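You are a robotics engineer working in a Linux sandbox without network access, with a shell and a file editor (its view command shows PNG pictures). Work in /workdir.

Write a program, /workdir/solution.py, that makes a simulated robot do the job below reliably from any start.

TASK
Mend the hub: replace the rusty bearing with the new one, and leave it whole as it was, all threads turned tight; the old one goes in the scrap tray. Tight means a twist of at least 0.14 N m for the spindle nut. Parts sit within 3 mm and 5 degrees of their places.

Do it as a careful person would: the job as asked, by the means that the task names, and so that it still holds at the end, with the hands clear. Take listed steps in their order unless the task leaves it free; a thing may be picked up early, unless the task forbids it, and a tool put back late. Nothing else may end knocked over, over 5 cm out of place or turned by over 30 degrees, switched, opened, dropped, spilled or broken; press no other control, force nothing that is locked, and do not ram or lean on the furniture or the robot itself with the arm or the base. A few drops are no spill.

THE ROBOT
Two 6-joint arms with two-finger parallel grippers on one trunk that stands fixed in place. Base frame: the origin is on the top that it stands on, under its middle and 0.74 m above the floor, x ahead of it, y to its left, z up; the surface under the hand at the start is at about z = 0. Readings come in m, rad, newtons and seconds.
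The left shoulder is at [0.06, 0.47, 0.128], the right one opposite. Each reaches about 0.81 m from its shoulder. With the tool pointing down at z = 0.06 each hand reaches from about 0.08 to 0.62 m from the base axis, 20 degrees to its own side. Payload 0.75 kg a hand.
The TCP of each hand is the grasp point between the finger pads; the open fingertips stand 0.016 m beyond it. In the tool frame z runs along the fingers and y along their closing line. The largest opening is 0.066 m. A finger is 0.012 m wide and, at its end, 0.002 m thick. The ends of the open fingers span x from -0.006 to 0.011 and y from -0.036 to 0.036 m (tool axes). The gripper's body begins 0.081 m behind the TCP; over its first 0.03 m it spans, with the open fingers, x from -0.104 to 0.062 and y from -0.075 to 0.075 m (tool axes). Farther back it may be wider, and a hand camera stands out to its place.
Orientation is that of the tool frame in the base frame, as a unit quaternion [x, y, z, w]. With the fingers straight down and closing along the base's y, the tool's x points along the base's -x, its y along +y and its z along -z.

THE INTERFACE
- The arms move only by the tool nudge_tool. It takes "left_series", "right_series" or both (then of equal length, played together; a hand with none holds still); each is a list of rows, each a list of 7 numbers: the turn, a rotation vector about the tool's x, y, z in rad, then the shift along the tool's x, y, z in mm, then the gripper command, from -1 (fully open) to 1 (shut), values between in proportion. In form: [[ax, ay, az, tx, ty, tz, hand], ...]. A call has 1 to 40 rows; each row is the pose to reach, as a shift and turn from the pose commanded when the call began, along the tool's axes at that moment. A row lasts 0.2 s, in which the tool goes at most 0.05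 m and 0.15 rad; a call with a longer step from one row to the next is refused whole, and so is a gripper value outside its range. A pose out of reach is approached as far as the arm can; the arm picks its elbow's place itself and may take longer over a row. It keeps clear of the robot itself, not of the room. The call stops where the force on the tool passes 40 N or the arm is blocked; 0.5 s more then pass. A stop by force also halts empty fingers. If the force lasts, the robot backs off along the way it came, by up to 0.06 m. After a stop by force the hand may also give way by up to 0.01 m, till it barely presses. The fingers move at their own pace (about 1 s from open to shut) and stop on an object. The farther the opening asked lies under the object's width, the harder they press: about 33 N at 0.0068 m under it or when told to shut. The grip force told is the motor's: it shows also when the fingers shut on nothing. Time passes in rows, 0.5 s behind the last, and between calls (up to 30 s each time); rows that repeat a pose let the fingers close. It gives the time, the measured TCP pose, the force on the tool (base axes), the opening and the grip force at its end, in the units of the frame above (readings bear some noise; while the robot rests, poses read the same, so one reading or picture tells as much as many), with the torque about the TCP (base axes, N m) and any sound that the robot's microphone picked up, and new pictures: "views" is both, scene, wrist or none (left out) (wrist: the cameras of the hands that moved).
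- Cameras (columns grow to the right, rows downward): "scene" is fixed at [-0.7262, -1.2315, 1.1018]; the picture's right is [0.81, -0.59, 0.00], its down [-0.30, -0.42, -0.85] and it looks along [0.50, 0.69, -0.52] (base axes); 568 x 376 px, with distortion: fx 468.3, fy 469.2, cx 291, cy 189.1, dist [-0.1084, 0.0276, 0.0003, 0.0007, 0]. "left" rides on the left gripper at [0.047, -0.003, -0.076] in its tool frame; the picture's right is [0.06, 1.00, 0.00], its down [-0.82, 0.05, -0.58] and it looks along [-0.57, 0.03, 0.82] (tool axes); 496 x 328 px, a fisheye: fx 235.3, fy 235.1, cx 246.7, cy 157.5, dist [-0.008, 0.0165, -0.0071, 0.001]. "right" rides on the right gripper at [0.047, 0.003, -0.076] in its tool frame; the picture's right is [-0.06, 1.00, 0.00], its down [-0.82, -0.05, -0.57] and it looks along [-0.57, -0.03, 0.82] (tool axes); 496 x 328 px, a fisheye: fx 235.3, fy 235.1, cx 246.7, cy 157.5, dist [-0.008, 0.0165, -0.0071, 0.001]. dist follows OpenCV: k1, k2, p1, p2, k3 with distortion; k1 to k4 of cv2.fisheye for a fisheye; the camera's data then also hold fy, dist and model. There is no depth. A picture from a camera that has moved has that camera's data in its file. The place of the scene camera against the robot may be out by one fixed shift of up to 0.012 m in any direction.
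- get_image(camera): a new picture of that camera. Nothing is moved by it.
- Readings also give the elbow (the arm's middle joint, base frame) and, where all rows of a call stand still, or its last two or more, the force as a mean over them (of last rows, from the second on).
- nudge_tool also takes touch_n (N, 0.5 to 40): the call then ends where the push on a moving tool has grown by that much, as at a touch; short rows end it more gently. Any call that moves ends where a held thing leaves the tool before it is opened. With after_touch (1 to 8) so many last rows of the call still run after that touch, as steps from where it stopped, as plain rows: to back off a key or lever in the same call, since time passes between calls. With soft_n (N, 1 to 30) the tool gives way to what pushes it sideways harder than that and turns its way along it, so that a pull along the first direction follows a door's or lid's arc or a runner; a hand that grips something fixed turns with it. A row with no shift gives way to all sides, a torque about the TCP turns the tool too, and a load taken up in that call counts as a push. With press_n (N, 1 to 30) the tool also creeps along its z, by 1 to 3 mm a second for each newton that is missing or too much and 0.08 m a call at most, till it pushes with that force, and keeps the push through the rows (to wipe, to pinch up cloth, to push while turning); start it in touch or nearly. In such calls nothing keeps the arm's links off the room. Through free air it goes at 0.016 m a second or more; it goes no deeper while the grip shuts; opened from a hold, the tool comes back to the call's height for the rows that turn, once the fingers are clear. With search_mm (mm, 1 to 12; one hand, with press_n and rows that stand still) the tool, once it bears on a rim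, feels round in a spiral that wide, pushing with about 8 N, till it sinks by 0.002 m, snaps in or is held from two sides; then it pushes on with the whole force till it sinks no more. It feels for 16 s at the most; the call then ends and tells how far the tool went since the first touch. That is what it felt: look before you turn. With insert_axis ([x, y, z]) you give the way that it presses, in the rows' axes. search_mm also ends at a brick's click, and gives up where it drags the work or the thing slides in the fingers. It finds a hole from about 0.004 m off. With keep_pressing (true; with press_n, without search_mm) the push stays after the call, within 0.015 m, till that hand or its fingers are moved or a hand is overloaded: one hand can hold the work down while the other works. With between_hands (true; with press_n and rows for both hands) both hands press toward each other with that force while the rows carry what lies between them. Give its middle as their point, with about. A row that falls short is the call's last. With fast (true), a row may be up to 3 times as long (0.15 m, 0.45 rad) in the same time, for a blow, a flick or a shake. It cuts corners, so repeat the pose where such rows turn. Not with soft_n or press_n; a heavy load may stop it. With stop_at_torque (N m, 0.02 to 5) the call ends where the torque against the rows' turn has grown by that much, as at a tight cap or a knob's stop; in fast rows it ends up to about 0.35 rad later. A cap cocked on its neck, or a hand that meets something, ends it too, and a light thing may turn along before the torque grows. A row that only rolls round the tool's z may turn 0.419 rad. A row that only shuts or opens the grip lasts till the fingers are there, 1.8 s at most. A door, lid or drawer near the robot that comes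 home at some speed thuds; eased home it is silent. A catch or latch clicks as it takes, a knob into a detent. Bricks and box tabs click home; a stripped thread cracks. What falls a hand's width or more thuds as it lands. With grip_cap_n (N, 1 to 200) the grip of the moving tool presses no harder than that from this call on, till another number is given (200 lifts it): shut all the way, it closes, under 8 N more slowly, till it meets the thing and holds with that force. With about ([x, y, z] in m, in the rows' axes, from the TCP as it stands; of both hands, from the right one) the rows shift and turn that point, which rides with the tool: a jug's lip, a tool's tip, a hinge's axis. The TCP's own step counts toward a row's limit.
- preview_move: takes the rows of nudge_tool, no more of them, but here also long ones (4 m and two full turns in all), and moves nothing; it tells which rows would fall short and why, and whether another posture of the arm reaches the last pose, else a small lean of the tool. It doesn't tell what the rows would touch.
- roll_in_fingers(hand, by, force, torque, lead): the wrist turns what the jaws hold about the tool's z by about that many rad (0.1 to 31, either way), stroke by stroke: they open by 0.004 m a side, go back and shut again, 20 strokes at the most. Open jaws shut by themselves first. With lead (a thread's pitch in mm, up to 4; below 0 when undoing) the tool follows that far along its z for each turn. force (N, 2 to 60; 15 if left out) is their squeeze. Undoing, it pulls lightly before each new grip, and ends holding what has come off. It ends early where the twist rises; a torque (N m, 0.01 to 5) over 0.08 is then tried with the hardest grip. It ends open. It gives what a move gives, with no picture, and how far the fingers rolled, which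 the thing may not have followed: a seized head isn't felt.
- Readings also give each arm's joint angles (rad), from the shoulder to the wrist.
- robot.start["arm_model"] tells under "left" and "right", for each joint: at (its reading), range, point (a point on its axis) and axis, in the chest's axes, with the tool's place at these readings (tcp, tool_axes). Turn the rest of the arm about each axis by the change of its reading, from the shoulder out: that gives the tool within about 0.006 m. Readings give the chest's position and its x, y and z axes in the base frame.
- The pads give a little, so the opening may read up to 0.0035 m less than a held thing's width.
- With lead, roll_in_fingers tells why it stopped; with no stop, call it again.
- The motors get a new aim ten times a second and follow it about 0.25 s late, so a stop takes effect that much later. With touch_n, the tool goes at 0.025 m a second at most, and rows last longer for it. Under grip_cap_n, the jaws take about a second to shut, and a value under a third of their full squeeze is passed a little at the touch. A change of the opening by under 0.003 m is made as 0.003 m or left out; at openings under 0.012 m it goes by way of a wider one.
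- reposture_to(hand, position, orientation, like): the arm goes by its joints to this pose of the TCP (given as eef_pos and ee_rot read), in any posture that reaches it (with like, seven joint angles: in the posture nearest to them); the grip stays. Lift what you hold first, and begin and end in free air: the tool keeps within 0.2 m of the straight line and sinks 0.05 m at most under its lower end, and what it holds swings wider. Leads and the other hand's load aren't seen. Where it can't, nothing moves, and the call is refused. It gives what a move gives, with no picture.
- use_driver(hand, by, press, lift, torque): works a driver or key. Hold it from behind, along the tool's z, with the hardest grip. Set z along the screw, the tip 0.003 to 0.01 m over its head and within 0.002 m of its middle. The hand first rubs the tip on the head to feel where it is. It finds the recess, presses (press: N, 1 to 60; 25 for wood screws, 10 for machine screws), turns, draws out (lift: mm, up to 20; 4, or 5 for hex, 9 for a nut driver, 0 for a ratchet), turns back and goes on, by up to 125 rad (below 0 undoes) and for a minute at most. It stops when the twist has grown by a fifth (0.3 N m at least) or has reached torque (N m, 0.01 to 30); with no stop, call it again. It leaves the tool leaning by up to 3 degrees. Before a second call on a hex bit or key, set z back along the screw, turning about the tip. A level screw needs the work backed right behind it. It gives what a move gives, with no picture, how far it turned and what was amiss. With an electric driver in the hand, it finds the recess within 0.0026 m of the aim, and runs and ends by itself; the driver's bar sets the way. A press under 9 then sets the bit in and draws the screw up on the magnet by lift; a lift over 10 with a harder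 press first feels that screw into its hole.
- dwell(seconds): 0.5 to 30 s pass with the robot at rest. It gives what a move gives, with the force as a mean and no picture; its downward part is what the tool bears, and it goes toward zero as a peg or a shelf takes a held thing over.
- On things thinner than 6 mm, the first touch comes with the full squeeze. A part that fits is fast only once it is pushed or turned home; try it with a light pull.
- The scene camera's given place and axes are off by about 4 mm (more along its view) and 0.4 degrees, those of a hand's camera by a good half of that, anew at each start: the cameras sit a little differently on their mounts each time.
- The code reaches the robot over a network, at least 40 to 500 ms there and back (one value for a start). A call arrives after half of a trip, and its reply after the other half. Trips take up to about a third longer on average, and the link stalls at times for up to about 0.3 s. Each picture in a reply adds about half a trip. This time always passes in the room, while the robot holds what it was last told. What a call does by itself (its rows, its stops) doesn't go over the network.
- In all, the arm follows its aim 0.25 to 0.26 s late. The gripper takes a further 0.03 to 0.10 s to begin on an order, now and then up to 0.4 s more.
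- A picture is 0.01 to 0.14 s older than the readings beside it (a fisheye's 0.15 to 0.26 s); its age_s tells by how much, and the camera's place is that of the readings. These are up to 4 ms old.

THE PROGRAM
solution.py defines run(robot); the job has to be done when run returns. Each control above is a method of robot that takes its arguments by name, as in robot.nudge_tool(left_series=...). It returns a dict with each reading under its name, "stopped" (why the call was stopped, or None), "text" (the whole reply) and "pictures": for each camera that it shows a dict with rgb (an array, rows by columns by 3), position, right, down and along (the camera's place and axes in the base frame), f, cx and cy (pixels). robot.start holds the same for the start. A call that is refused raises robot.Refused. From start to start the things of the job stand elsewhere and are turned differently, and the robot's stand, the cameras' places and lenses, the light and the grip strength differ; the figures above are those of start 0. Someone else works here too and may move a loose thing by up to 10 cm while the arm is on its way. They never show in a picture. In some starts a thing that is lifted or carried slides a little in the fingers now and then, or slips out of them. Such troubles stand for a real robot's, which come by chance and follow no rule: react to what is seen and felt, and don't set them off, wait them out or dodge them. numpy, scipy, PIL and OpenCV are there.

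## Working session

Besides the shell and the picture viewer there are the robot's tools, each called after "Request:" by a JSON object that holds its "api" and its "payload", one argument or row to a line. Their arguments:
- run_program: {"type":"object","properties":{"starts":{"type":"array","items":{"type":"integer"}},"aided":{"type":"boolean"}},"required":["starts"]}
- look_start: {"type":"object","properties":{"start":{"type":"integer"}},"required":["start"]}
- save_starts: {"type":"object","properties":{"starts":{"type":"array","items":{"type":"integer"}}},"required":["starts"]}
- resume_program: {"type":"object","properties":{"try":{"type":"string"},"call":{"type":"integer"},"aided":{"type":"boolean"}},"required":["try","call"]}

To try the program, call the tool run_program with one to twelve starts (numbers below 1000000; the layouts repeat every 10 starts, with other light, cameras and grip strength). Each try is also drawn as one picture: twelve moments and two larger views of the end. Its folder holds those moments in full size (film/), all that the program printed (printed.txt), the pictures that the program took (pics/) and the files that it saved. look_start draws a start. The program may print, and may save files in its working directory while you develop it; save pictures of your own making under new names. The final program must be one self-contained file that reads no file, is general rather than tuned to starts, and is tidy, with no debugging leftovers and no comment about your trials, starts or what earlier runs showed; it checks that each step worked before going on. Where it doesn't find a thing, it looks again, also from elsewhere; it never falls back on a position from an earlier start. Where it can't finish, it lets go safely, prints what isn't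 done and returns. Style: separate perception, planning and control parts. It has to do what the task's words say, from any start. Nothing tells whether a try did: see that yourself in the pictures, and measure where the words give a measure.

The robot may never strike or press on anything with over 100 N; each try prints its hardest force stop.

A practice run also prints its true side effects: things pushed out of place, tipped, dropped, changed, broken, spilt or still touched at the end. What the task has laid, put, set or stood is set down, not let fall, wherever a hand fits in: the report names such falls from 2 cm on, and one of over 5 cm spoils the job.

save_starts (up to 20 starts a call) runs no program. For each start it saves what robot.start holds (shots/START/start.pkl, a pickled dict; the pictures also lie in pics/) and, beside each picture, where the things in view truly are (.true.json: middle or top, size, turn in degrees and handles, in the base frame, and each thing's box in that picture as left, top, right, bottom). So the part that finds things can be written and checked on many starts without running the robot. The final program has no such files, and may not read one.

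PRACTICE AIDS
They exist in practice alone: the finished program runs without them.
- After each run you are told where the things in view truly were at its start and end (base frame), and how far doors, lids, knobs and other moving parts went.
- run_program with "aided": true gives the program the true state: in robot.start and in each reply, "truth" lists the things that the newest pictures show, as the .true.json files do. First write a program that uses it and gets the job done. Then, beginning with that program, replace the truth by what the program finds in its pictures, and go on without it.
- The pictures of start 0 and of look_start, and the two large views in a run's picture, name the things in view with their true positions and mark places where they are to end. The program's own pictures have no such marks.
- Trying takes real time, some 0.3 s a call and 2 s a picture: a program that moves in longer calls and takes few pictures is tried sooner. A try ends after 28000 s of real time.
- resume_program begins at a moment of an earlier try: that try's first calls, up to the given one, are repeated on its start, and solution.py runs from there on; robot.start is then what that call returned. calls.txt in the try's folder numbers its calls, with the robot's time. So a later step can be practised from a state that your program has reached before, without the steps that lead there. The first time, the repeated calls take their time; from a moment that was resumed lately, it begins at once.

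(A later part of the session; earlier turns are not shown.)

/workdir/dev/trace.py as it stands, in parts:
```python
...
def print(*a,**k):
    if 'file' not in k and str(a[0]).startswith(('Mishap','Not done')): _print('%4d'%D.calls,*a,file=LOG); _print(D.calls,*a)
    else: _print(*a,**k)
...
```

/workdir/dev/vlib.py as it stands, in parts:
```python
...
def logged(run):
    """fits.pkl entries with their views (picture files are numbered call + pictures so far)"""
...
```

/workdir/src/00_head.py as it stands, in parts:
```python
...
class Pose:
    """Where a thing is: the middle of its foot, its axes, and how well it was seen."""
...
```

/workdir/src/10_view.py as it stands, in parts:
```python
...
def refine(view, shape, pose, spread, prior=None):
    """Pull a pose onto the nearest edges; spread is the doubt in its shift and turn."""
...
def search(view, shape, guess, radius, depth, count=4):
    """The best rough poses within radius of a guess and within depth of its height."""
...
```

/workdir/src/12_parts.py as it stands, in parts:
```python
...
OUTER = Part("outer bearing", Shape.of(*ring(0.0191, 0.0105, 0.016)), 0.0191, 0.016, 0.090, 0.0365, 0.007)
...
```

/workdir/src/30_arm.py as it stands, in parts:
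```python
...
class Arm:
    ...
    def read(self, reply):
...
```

View /workdir/tmp/m.png

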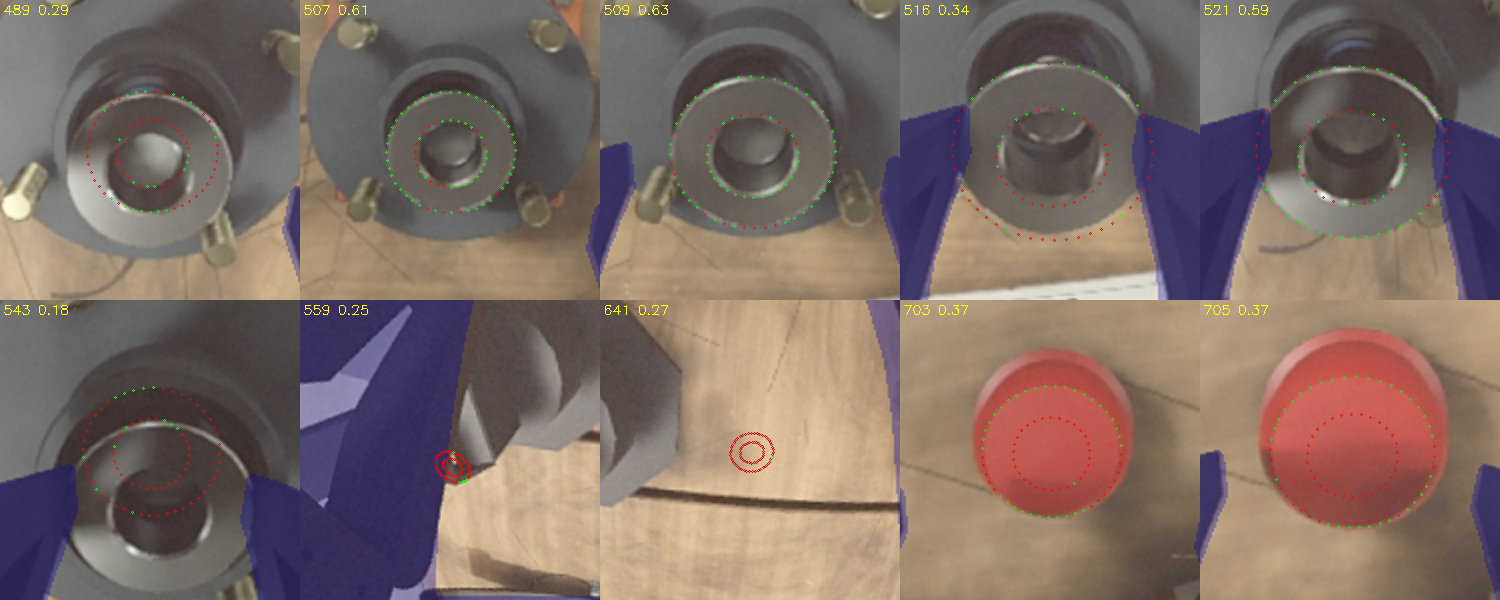

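```bash
cd /workdir && cat > tmp/v8.py <<'E'
exec(open('dev/vlib.py').read())
for e,v in logged('runs/052_start14'):
    if e['pic']==516:
        g=Pose(**e['args'][1]); print(g.place,g.tilt)
        sp=np.r_[[.008]*2,.0015,.02,.02,.2]
        for r in search(v,OUTER.shape,g,.004,.003,8):
            p=refine(v,OUTER.shape,r,sp,g); print(r.place,round(r.score,2),p.place,round(p.score,2))
        for r in search(v,OUTER.shape,g,.006,.006,5):
            p=refine(v,OUTER.shape,r,np.r_[[.008]*2,.003,.02,.02,.2],g); print(' ',r.place,round(r.score,2),p.place,round(p.score,2))
        break
E
python3 tmp/v8.py; awk '$1>=510 && $1<=543' runs/052_start14/trace.txt | cut -c1-130 | sed -n '5,9p;17,24p;34,48p'
```

```text
[0.1398 0.0532 0.1346] 0.006331876201368527
[0.1394 0.0531 0.1321] 0.62 [0.139  0.0535 0.1341] 0.33
[0.1386 0.0532 0.1346] 0.45 [0.139  0.0534 0.1345] 0.34
[0.1354 0.0514 0.1371] 0.33 [0.1374 0.0519 0.1345] 0.3
[0.1379 0.0539 0.1371] 0.33 [0.139  0.0534 0.1345] 0.33
[0.1354 0.0539 0.1371] 0.33 [0.1365 0.0537 0.1347] 0.29
[0.1367 0.0557 0.1371] 0.32 [0.1376 0.0549 0.1346] 0.27
[0.1428 0.0575 0.1371] 0.22 [0.1441 0.0574 0.1348] 0.18
[0.1441 0.0575 0.1346] 0.18 [0.1441 0.0574 0.1348] 0.18
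  [0.1394 0.0531 0.1321] 0.62 [0.1395 0.0534 0.1317] 0.53
  [0.1407 0.0524 0.1295] 0.61 [0.1395 0.0534 0.1317] 0.53
  [0.1386 0.0532 0.1346] 0.45 [0.1395 0.0534 0.1318] 0.53
  [0.1354 0.0514 0.1371] 0.33 [0.1374 0.0519 0.1344] 0.3
  [0.1379 0.0539 0.1371] 0.33 [0.1391 0.0534 0.1344] 0.33
 512        .. l [141.2  53.6 148.1] off[-0.5  0.7  1.4] F[-0. -4. -4.] Tz-0.02 w0.0371
 513        .. l [141.1  54.1 150.9] off[-0.6  1.2  0.2] F[-1.  2. -8.] Tz0.03 w0.0371
 514        .. l [141.   54.1 154.8] off[-0.7  1.2  0.1] F[-1.  2. -8.] Tz-0.01 w0.0371
 515      > gauge
 516       W small outer bearing [0.141, 0.05, 0.139] tilt 0 yaw -92.0 was [0.141, 0.051, 0.129] -92.0
 516       ~ fit pic 516 P([137.8  50.8 135.5] tilt 22.8 yaw -1 s0.26) uter bearing d[-3.2  0.8  4.5] t0 y-92.0
 516       ~ fit pic 516 P([142.9  52.8 137. ] tilt 34.3 yaw 1 s0.23) uter bearing d[1.9 2.8 6. ] t0 y-92.0
 516       ~ fit pic 516 P([141.1  58.9 137.3] tilt 46.0 yaw 1 s0.13) uter bearing d[0.1 8.9 6.3] t0 y-92.0
 516   < fetch left
 516   > slide_on
 516    > bring_over 0.131
 520     . settle n1  l [139.9  51.5 153.4] off[-0.3  0.8 -1.7] F[ 1. -4.  6.] Tz0.04 w0.0371
 520     > gauge
 532       .. l [140.1  50.9 138.4] off[0.1 0.2 1.8] F[ 1. -4.  5.] Tz0.04 w0.0371
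 533       .. l [140.1  50.7 135.2] off[0.1 0.  1.6] F[ 1. -2.  6.] Tz-0.02 w0.0371
 534       .. l [140.4  50.5 132.3] off[ 0.4 -0.2  1.7] F[ 0. -3.  5.] Tz0.01 w0.0371
 535       .. l [140.2  51.2 129.4] off[0.2 0.5 1.8] F[ 1. -4.  5.] Tz0.01 w0.0371
 536       .. l [140.9  51.  127.7] off[0.9 0.3 3.1] F[ 1. -7. 10.] Tz-0.03 w0.0371
 537       .. l [140.8  51.  125.5] off[0.8 0.3 3.9] F[-0. -4.  8.] Tz-0.01 w0.0371
 538       .. l [140.7  51.  124.8] off[0.7 0.3 6.2] F[ 0. -7. 18.] Tz0.01 w0.0371
 538     . lower n12 True l [140.7  51.  124.8] off[0.7 0.3 6.2] F[ 0. -7. 18.] Tz0.01 w0.0371
 538    > let_go 0.005
 539     . ease n1  l [140.6  51.  124.8] off[-0.1  0.   0. ] F[-0. -3. -3.] Tz0.03 w0.0371
 540     . jaws n1  l [140.5  50.8 125. ] off[-0.2 -0.2  0.2] F[ 0. -6.  3.] Tz-0.01 w0.0378
 541   > confirm left outer bearing
 542    . settle n1  l [139.8  51.8 156.2] off[-0.5  1.4 -3.8] F[  1.  -3. -20.] Tz0.02 w0.0378
 543    W bearing spacer [0.14, 0.05, 0.106] tilt 1 yaw -92.0 was [0.14, 0.05, 0.075] -92.0
 543    W four-stud hub [0.14, 0.051, 0.107] tilt 3 yaw -92.0 was [0.14, 0.05, 0.076] -89.0
```

```bash
cd /workdir; ls; wc -l src/*; cat src/00_head.py src/10_view.py src/12_parts.py
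```

```text
dev
pics
runs
shots
solution.py
src
start0
tmp
  107 src/00_head.py
  229 src/10_view.py
   33 src/11_hand.py
  108 src/12_parts.py
  126 src/13_find.py
  245 src/20_plan.py
  272 src/30_arm.py
  216 src/40_hand.py
   94 src/41_fit.py
  129 src/42_hub.py
  166 src/43_scout.py
  163 src/50_job.py
 1888 total
"""Replace the rusty inner bearing of a trailer hub with two arms.

The file has four parts: geometry, perception, planning and control; the job
at the end strings them together. Lengths are in metres, angles in radians.
"""
from contextlib import suppress
from dataclasses import dataclass, field, replace
from functools import partial

import cv2
import numpy as np
from scipy.spatial.transform import Rotation

UP = np.array([0.0, 0.0, 1.0])


# ---------------------------------------------------------------- geometry

def turn(vector):
    """The matrix of a rotation vector."""
    return cv2.Rodrigues(np.array(vector, float))[0]


def turn_vector(matrix):
    """The rotation vector of a matrix."""
    return Rotation.from_matrix(matrix).as_rotvec()


def turn_between(a, b):
    """The shortest rotation that takes unit vector a to unit vector b."""
    axis = np.cross(a, b)
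    return turn(axis * np.arctan2(norm(axis), a @ b) / max(norm(axis), 1e-12))


def norm(vector):
    return float(np.linalg.norm(vector))


def unit(vector):
    return vector / norm(vector)


def wrap(angle, period=2 * np.pi):
    return (angle + period / 2) % period - period / 2


def heading(angle):
    return np.array([np.cos(angle), np.sin(angle), 0.0])


def bearing_of(vector):
    return float(np.arctan2(vector[1], vector[0]))


def apart(a, b):
    """The distance of two places, seen from above."""
    return norm((a - b)[:2])


def at_height(point, z):
    return np.array([point[0], point[1], z])


def hand_axes(yaw, lean=0.0):
    """Fingers down with the camera behind the heading yaw, leaning camera-up by lean."""
    return turn(yaw * UP) @ turn([0.0, np.pi + lean, 0.0])


def hand_yaw(axes):
    return bearing_of(axes[:, 1]) - np.pi / 2


@dataclass
class Pose:
    """Where a thing is: the middle of its foot, its axes, and how well it was seen."""
    place: np.ndarray
    axes: np.ndarray = field(default_factory=lambda: np.eye(3))
    score: float = 0.0

    def apply(self, points):
        return np.asarray(points) @ self.axes.T + self.place

    def along(self, height):
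        return self.place + height * self.axes[:, 2]

    def shifted(self, shift):
        return replace(self, place=self.place + shift)

    def carry(self, local):
        """The pose of a thing that is given in this frame."""
        return Pose(self.apply(local.place), self.axes @ local.axes, local.score)

    def local(self, other):
        """The pose of a thing in this frame."""
        return Pose((other.place - self.place) @ self.axes, self.axes.T @ other.axes, other.score)

    @property
    def yaw(self):
        return bearing_of(self.axes[:, 0])

    @property
    def tilt(self):
        return float(np.arccos(np.clip(self.axes[2, 2], -1, 1)))


def best_of(poses):
    return max(poses, key=lambda pose: pose.score, default=Pose(np.zeros(3)))


# -------------------------------------------------------------- perception

def sample(image, pixels):
    """Bilinear values of an image at an array of (column, row) places."""
    flat = np.asarray(pixels, np.float32).reshape(-1, 2)
    rows = np.resize(flat, (-(-len(flat) // 1024), 1024, 2))
    values = cv2.remap(image, rows, None, cv2.INTER_LINEAR)
    values = values.reshape(rows.shape[0] * 1024, -1)[:len(flat)]
    return values.reshape(np.shape(pixels)[:-1] + image.shape[2:])


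def camera_of(picture):
    axes = np.array([picture["right"], picture["down"], picture["along"]], float).T
    return Pose(np.array(picture["position"], float), Rotation.from_matrix(axes).as_matrix())


class View:
    """One picture with its camera, its edges and its colours."""

    def __init__(self, picture, camera=None):
        self.camera = camera or camera_of(picture)
        self.focal = np.array([picture["f"], picture.get("fy", picture["f"])])
        self.middle = np.array([picture["cx"], picture["cy"]])
        self.lens = np.array(picture["dist"], float)
        self.fisheye = picture["model"] == "fisheye"
        rgb = cv2.GaussianBlur(np.asarray(picture["rgb"], np.float32), (0, 0), 0.8)
        self.bright = rgb.mean(axis=2)
        logs = np.log(cv2.GaussianBlur(rgb, (0, 0), 0.8) + 6)
        self.chroma = logs[..., :2] - logs[..., 1:]
        lit = (rgb.max(axis=2) > 6).astype(np.uint8)
        self.usable = cv2.erode(lit, np.ones((5, 5))).astype(np.float32)
        self.usable[[0, 1, -2, -1]] = self.usable[:, [0, 1, -2, -1]] = 0
        self._find_edges(rgb)

    def _find_edges(self, rgb):
        dx, dy = (cv2.Scharr(rgb, -1, *order) / 32 for order in ((1, 0), (0, 1)))
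        xx, xy, yy = ((a * b).mean(axis=2) for a, b in ((dx, dx), (dx, dy), (dy, dy)))
        self.tensor = np.dstack([xx + yy, xx - yy, 2 * xy])
        grain = np.percentile(np.sqrt(xx + yy)[self.usable > 0], 30)
        self.faint = 1.5 * grain + 0.012 * cv2.GaussianBlur(self.bright, (0, 0), 3) + 0.3
        self.edges = self.tensor[..., 1:] / (xx + yy + self.faint ** 2)[..., None]

    def _distort(self, radius):
        k = self.lens if self.fisheye else [*self.lens[:2], 0, 0]
        square = radius * radius
        return 1 + square * (k[0] + square * (k[1] + square * (k[2] + square * k[3])))

    def project(self, points):
        local = (points - self.camera.place) @ self.camera.axes
        side = np.hypot(local[..., 0], local[..., 1]) + 1e-12
        angle = np.minimum(np.arctan2(side, local[..., 2]), 1.45)
        radius = angle if self.fisheye else np.tan(angle)
        scale = radius * self._distort(radius) / side
        return local[..., :2] * scale[..., None] * self.focal + self.middle

    def rays(self, pixels):
        offset = (np.asarray(pixels, float) - self.middle) / self.focal
        seen = np.linalg.norm(offset, axis=-1, keepdims=True) + 1e-12
        radius = seen
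        for _ in range(8):
            radius = seen / self._distort(radius)
        angle = radius if self.fisheye else np.arctan(radius)
        local = np.concatenate([offset / seen * np.sin(angle), np.cos(angle)], axis=-1)
        return local @ self.camera.axes.T

    def on_level(self, pixels, z):
        rays = self.rays(pixels)
        reach = (z - self.camera.place[2]) / np.minimum(rays[..., 2:], -1e-3)
        return self.camera.place + rays * reach

    def hide(self, outline):
        """Leave out the part of the picture that a closed outline in space covers."""
        steps = np.linspace(0, 1, 8, endpoint=False)[:, None, None]
        dense = outline + steps * (np.roll(outline, -1, axis=0) - outline)
        pixels = np.round(self.project(dense.transpose(1, 0, 2).reshape(-1, 3))).astype(np.int32)
        cv2.fillPoly(self.usable, [pixels], 0)
        cv2.polylines(self.usable, [pixels], True, 0, 4)


@dataclass
class Shape:
    """The edges of a thing as points with tangents, its round walls, and the tubes that hide them.

    Round its z, a wall is (radius, z) at both ends, and a tube (inner, outer, foot, top).
    """
    points: np.ndarray
    tangents: np.ndarray
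    tubes: tuple = ()
    walls: tuple = ()
    period: float = 0.0

    @staticmethod
    def of(*outlines, tubes=(), walls=(), period=0.0):
        return Shape(*(np.vstack(part) for part in zip(*outlines)), tuple(tubes), tuple(walls), period)

    def seen_from(self, eye):
        """The edge points that an eye sees, and their tangents."""
        outlines = [(self.points, self.tangents)] + [edge for wall in self.walls for edge in silhouette(wall, eye)]
        points, tangents = (np.vstack(part) for part in zip(*outlines))
        rays = (eye - points) / np.linalg.norm(eye - points, axis=1, keepdims=True)
        rise = np.where(np.abs(rays[:, 2]) < 1e-6, 1e-6, rays[:, 2])
        nearest = -(points * rays)[:, :2].sum(axis=1) / ((rays * rays)[:, :2].sum(axis=1) + 1e-12)
        seen = np.ones(len(points), bool)
        for inner, outer, foot, top in self.tubes:
            low, high = np.sort([(foot + 0.0002 - points[:, 2]) / rise, (top - 0.0002 - points[:, 2]) / rise], axis=0)
            low = np.maximum(low, 0.0006)
            radii = [np.linalg.norm((points + rays * t[:, None])[:, :2], axis=1)
                     for t in (np.clip(nearest, low, high), low, high)]
            seen &= ~((high > low) & (radii[0] < outer) & (np.maximum(*radii[1:]) > inner))
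        return points[seen], tangents[seen]


def circle(radius, z, middle=(0.0, 0.0), count=None):
    count = count or int(np.clip(2400 * radius, 14, 110))
    angle = np.linspace(0, 2 * np.pi, count, endpoint=False)
    x, y = np.cos(angle), np.sin(angle)
    return (np.column_stack([middle[0] + radius * x, middle[1] + radius * y, np.full(count, z)]),
            np.column_stack([-y, x, np.zeros(count)]))


def line(start, end, count):
    start, end = np.array(start, float), np.array(end, float)
    steps = (np.arange(count)[:, None] + 0.5) / count
    return start + steps * (end - start), np.tile((end - start) / norm(end - start), (count, 1))


def polygon(sides, radius, z, count, phase=0.0):
    corners = [radius * heading(phase + 2 * np.pi * k / sides) + z * UP for k in range(sides + 1)]
    return [line(a, b, count) for a, b in zip(corners, corners[1:])]


def silhouette(wall, eye):
    """The two lines along which an eye sees a round wall end."""
    (wide, foot), (narrow, top) = wall
    radius, distance = wide + (narrow - wide) * (eye[2] - foot) / (top - foot), norm(eye[:2])
    if abs(radius) >= distance:
        return []
    sides = [heading(bearing_of(eye) + way * np.arccos(radius / distance)) for way in (-1, 1)]
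    count = int(np.ceil(500 * (top - foot) * distance / norm(eye)))
    return [line(wide * side + foot * UP, narrow * side + top * UP, count) for side in sides]


def outline_in(view, shape, pose):
    """The visible edge points of a shape: in space, in the picture, and their normals there."""
    points, tangents = shape.seen_from((view.camera.place - pose.place) @ pose.axes)
    points = pose.apply(points)
    pixels = view.project(points)
    along = view.project(points + 1e-4 * tangents @ pose.axes.T) - pixels
    along /= np.linalg.norm(along, axis=1, keepdims=True) + 1e-12
    return points, pixels, np.column_stack([-along[:, 1], along[:, 0]])


def doubled(normals):
    return np.column_stack([normals[:, 0] ** 2 - normals[:, 1] ** 2, 2 * normals[:, 0] * normals[:, 1]])


def match_shifts(view, shape, pose, shifts):
    """How well the shape lies on the picture's edges after each of the shifts."""
    points, _, normals = outline_in(view, shape, pose)
    pixels = view.project(points + shifts[:, None])
    usable = sample(view.usable, pixels)
    agreement = (sample(view.edges, pixels) * doubled(normals)).sum(axis=2)
    return (agreement * usable).sum(axis=1) / (0.7 * usable.sum(axis=1) + 0.3 * len(points) + 1e-9)


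def nearest_edges(view, pixels, normals, reach):
    """For each point, the offset of the best edge along its normal, and that edge's weight."""
    offsets = np.arange(-reach - 0.5, reach + 0.75, 0.5)
    tensor = sample(view.tensor, pixels[:, None] + offsets[:, None] * normals[:, None])
    agreement = (tensor[..., 1:] * doubled(normals)[:, None]).sum(axis=2)
    strength = np.sqrt(np.maximum(agreement, 0))
    before, here, after = strength[:, :-2], strength[:, 1:-1], strength[:, 2:]
    clear = (here ** 2 / (tensor[:, 1:-1, 0] + sample(view.faint, pixels)[:, None] ** 2 + 1e-9))
    merit = clear * (here >= before) * (here > after)
    best = np.argmax(merit * here ** 0.3 * np.exp(-0.7 * (offsets[1:-1] / reach) ** 2), axis=1)
    pick = np.arange(len(pixels)), best
    bend = np.minimum(before[pick] - 2 * here[pick] + after[pick], -1e-6)
    offset = offsets[1:-1][best] + np.clip(0.25 * (before[pick] - after[pick]) / bend, -0.3, 0.3)
    return offset, merit[pick] * (sample(view.usable, pixels) > 0.99)


def refine(view, shape, pose, spread, prior=None):
    """Pull a pose onto the nearest edges; spread is the doubt in its shift and turn."""
    prior = prior or pose
    stiffness = 1 / np.maximum(spread, 1e-7) ** 2
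    for reach in (3.0, 2.5, 2.0, 1.5, 1.5, 1.5):
        points, pixels, normals = outline_in(view, shape, pose)
        offset, weight = nearest_edges(view, pixels, normals, reach)
        slopes = np.column_stack([((view.project(points + 1e-5 * axis) - pixels) * normals).sum(axis=1)
                                  for axis in np.eye(3)]) / 1e-5
        jacobian = np.hstack([slopes, np.cross(points - pose.place, slopes)])
        drift = np.r_[pose.place - prior.place, turn_vector(pose.axes @ prior.axes.T)]
        step = np.zeros(6)
        for _ in range(3):
            trust = 0.5 * weight / (1 + ((offset - jacobian @ step) / (0.35 * reach)) ** 2) ** 2
            step = np.linalg.solve((jacobian.T * trust) @ jacobian + np.diag(stiffness),
                                   jacobian.T @ (trust * offset) - stiffness * drift)
        pose = Pose(pose.place + step[:3], turn(step[3:]) @ pose.axes)
    _, pixels, normals = outline_in(view, shape, pose)
    offset, weight = nearest_edges(view, pixels, normals, 2.0)
    usable = sample(view.usable, pixels) > 0.99
    support = (weight * np.exp(-0.5 * (offset / 0.8) ** 2)).sum()
    return replace(pose, score=float(support / (0.8 * usable.sum() + 0.2 * len(usable) + 1e-9)))


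def search(view, shape, guess, radius, depth, count=4):
    """The best rough poses within radius of a guess and within depth of its height."""
    sight = guess.apply(shape.points.mean(axis=0)) - view.camera.place
    pitch = max(1.6 * norm(sight) / view.focal[0], radius / 32)
    across = np.arange(-np.ceil(radius / pitch), np.ceil(radius / pitch) + 1) * pitch
    grid = np.stack(np.meshgrid(across, across, [0.0]), axis=-1).reshape(len(across), -1, 3)
    size = np.linalg.norm(shape.points[:, :2], axis=1).max()
    rise = min(pitch * abs(sight[2]) / size, 0.006)
    found = []
    for z in np.arange(-np.floor(depth / rise), np.floor(depth / rise) + 1) * rise:
        shifts = grid + sight * z / sight[2]
        scores = match_shifts(view, shape, guess, shifts.reshape(-1, 3)).reshape(grid.shape[:2])
        peaks = scores >= cv2.dilate(scores, np.ones((5, 5)))
        found += zip(scores[peaks], shifts[peaks])
    found.sort(key=lambda entry: -entry[0])
    return [Pose(guess.place + shift, guess.axes, score) for score, shift in found[:count]]


def best_spin(view, shape, pose, spin):
    """The pose turned about its own axis by up to spin, so that the shape matches best."""
    poses = [replace(pose, axes=pose.axes @ turn(angle * UP)) for angle in np.arange(-spin, spin, 0.025)]
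    return max(poses, key=lambda spun: match_shifts(view, shape, spun, np.zeros((1, 3)))[0])


@dataclass(frozen=True, eq=False)
class Part:
    """A part of the hub: its look and size, the height of its seat, how wide it is in the jaws,
    how far above its foot the fingertips end, and the tilts at which it can lie on the bench."""
    name: str
    shape: Shape
    radius: float
    height: float
    seat: float
    width: float
    grip: float
    rests: tuple = (0.0,)

    def middle(self, pose):
        return pose.along(self.height / 2)

    def extent(self, tilt):
        """How far it reaches above and below its middle at a tilt."""
        return (self.height * abs(np.cos(tilt)) + self.width * np.sin(tilt)) / 2

    def span(self, pose):
        """The heights of its lowest and its highest point."""
        return self.middle(pose)[2] + self.extent(pose.tilt) * np.array([-1, 1])

    def lying(self, pose):
        """How it comes to rest when it is let go in a pose."""
        tilt = min(self.rests, key=lambda rest: abs(rest - pose.tilt))
        under = self.middle(pose) - self.extent(pose.tilt) * UP
        if not tilt:
            return Pose(under, turn(pose.yaw * UP))
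        return min(self.poses(under, tilt), key=lambda rest: norm(rest.axes[:, 2] - pose.axes[:, 2]))

    def poses(self, place, tilt):
        """The ways it may lie on a place at a tilt."""
        headings = np.arange(0, 2 * np.pi, 0.22 / max(np.sin(tilt), 0.01))
        turns = [turn(yaw * UP) @ turn([0.0, tilt, 0.0]) for yaw in headings]
        return [Pose(place + self.extent(tilt) * UP - self.height / 2 * axes[:, 2], axes) for axes in turns]


SPINDLE_TOP = 0.124
SPINDLE_TUBES = ((0.0, 0.008, 0.0, 0.120),)
PLATE_HALF = 0.0692
ROUND_FIXTURE = 0.125
STUD_CIRCLE = 0.051
STUD_TOP = 0.0583
FLANGE_TOP = 0.032


def plate_outlines():
    bolts = [circle(0.0057, 0.0129, (0.0572 * x, 0.0572 * y)) for x in (-1, 1) for y in (-1, 1)]
    return polygon(4, PLATE_HALF * np.sqrt(2), 0.0067, 30, np.pi / 4) + bolts


def stud_outlines():
    return [circle(0.0051, STUD_TOP, STUD_CIRCLE * heading(k * np.pi / 2)[:2]) for k in range(4)]


def ring(outer, bore, height):
    return circle(outer, height, count=46), circle(bore, height, count=30)


def with_tubes(shape, tubes, seat=0.0):
    """A shape at its seat among other things, whose tubes hide some of it."""
    lowered = tuple((inner, outer, foot - seat, top - seat) for inner, outer, foot, top in tubes)
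    return replace(shape, tubes=shape.tubes + lowered)


BEARING_SHAPE = Shape.of(*ring(0.0188, 0.014, 0.016), circle(0.0229, 0.001),
                         tubes=[(0.014, 0.0185, 0.0, 0.016)])
HUB_TUBES = [(0.0226, 0.026, FLANGE_TOP, 0.072)]
HUB_RINGS = circle(0.063, FLANGE_TOP), circle(0.030, FLANGE_TOP), *ring(0.0265, 0.0226, 0.072)

CAP_RINGS = circle(0.0255, 0.008), circle(0.0223, 0.0103), circle(0.0178, 0.035)
CAP_SHAPE = Shape.of(*CAP_RINGS, circle(0.0222, 0.0), walls=[((0.0223, 0.0103), (0.0212, 0.03))],
                     tubes=[(0.0, 0.0215, 0.005, 0.028), (0.0, 0.016, 0.005, 0.0349), (0.0, 0.0252, 0.005, 0.008)])
NUT_CORNERS = [line(corner + 0.003 * UP, corner + 0.013 * UP, 3)
               for corner in (0.0162 * heading(k * np.pi / 3) for k in range(6))]
NUT_SHAPE = Shape.of(*polygon(6, 0.0162, 0.0163, 7), *polygon(6, 0.0159, 0.0012, 5), *NUT_CORNERS,
                     circle(0.0096, 0.016, count=28), tubes=[(0.0096, 0.0133, 0.0, 0.016)], period=np.pi / 3)
SPACER_SHAPE = Shape.of(*ring(0.0125, 0.0099, 0.029), circle(0.0124, 0.0, count=36),
                        tubes=[(0.0099, 0.0122, 0.0, 0.029)], walls=[((0.0125, 0.0), (0.0125, 0.029))])
HUB_SHAPE = Shape.of(*HUB_RINGS, *stud_outlines(), tubes=HUB_TUBES, period=np.pi / 2)

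CAP = Part("cap", CAP_SHAPE, 0.0255, 0.035, 0.107, 0.0435, 0.011, (0.0, 1.73, np.pi))
NUT = Part("nut", NUT_SHAPE, 0.0162, 0.016, 0.110, 0.0276, 0.0055, (0.0, np.pi / 2))
WASHER = Part("washer", Shape.of(*ring(0.0165, 0.0092, 0.003)), 0.0165, 0.003, 0.106, 0.0305, 0.0)
OUTER = Part("outer bearing", Shape.of(*ring(0.0191, 0.0105, 0.016)), 0.0191, 0.016, 0.090, 0.0365, 0.007)
HUB = Part("hub", HUB_SHAPE, 0.063, 0.072, 0.040, 0.011, 0.046)
SPACER = Part("spacer", SPACER_SHAPE, 0.0125, 0.029, 0.061, 0.0234, 0.012, (0.0, np.pi / 2))
RUSTY = Part("rusty bearing", BEARING_SHAPE, 0.0229, 0.016, 0.045, 0.0434, 0.0045)
FRESH = Part("new bearing", BEARING_SHAPE, 0.0229, 0.016, 0.045, 0.0434, 0.0045)

FIXTURE_TUBES = [(0.0, 0.022, 0.0, 0.045), *SPINDLE_TUBES]
SPINDLE_TIP = Shape.of(circle(0.008, SPINDLE_TOP, count=24))
BARE_PLATE = Shape.of(*plate_outlines(), tubes=FIXTURE_TUBES, period=np.pi / 2)
FIXTURE = Shape.of(*plate_outlines(), (SPINDLE_TIP.points, SPINDLE_TIP.tangents),
                   tubes=FIXTURE_TUBES, period=np.pi / 2)

TRAY_SIZE = np.array([0.14, 0.11])
TRAY_HEIGHT = 0.028
TRAY_FLOOR = 0.004

SEEN = 0.36
CELL = 0.005
GRID = np.stack(np.meshgrid(np.arange(-0.25, 0.55, CELL), np.arange(-0.5, 0.5, CELL), [0.0],
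                            indexing="ij"), axis=-1)[:, :, 0]
```

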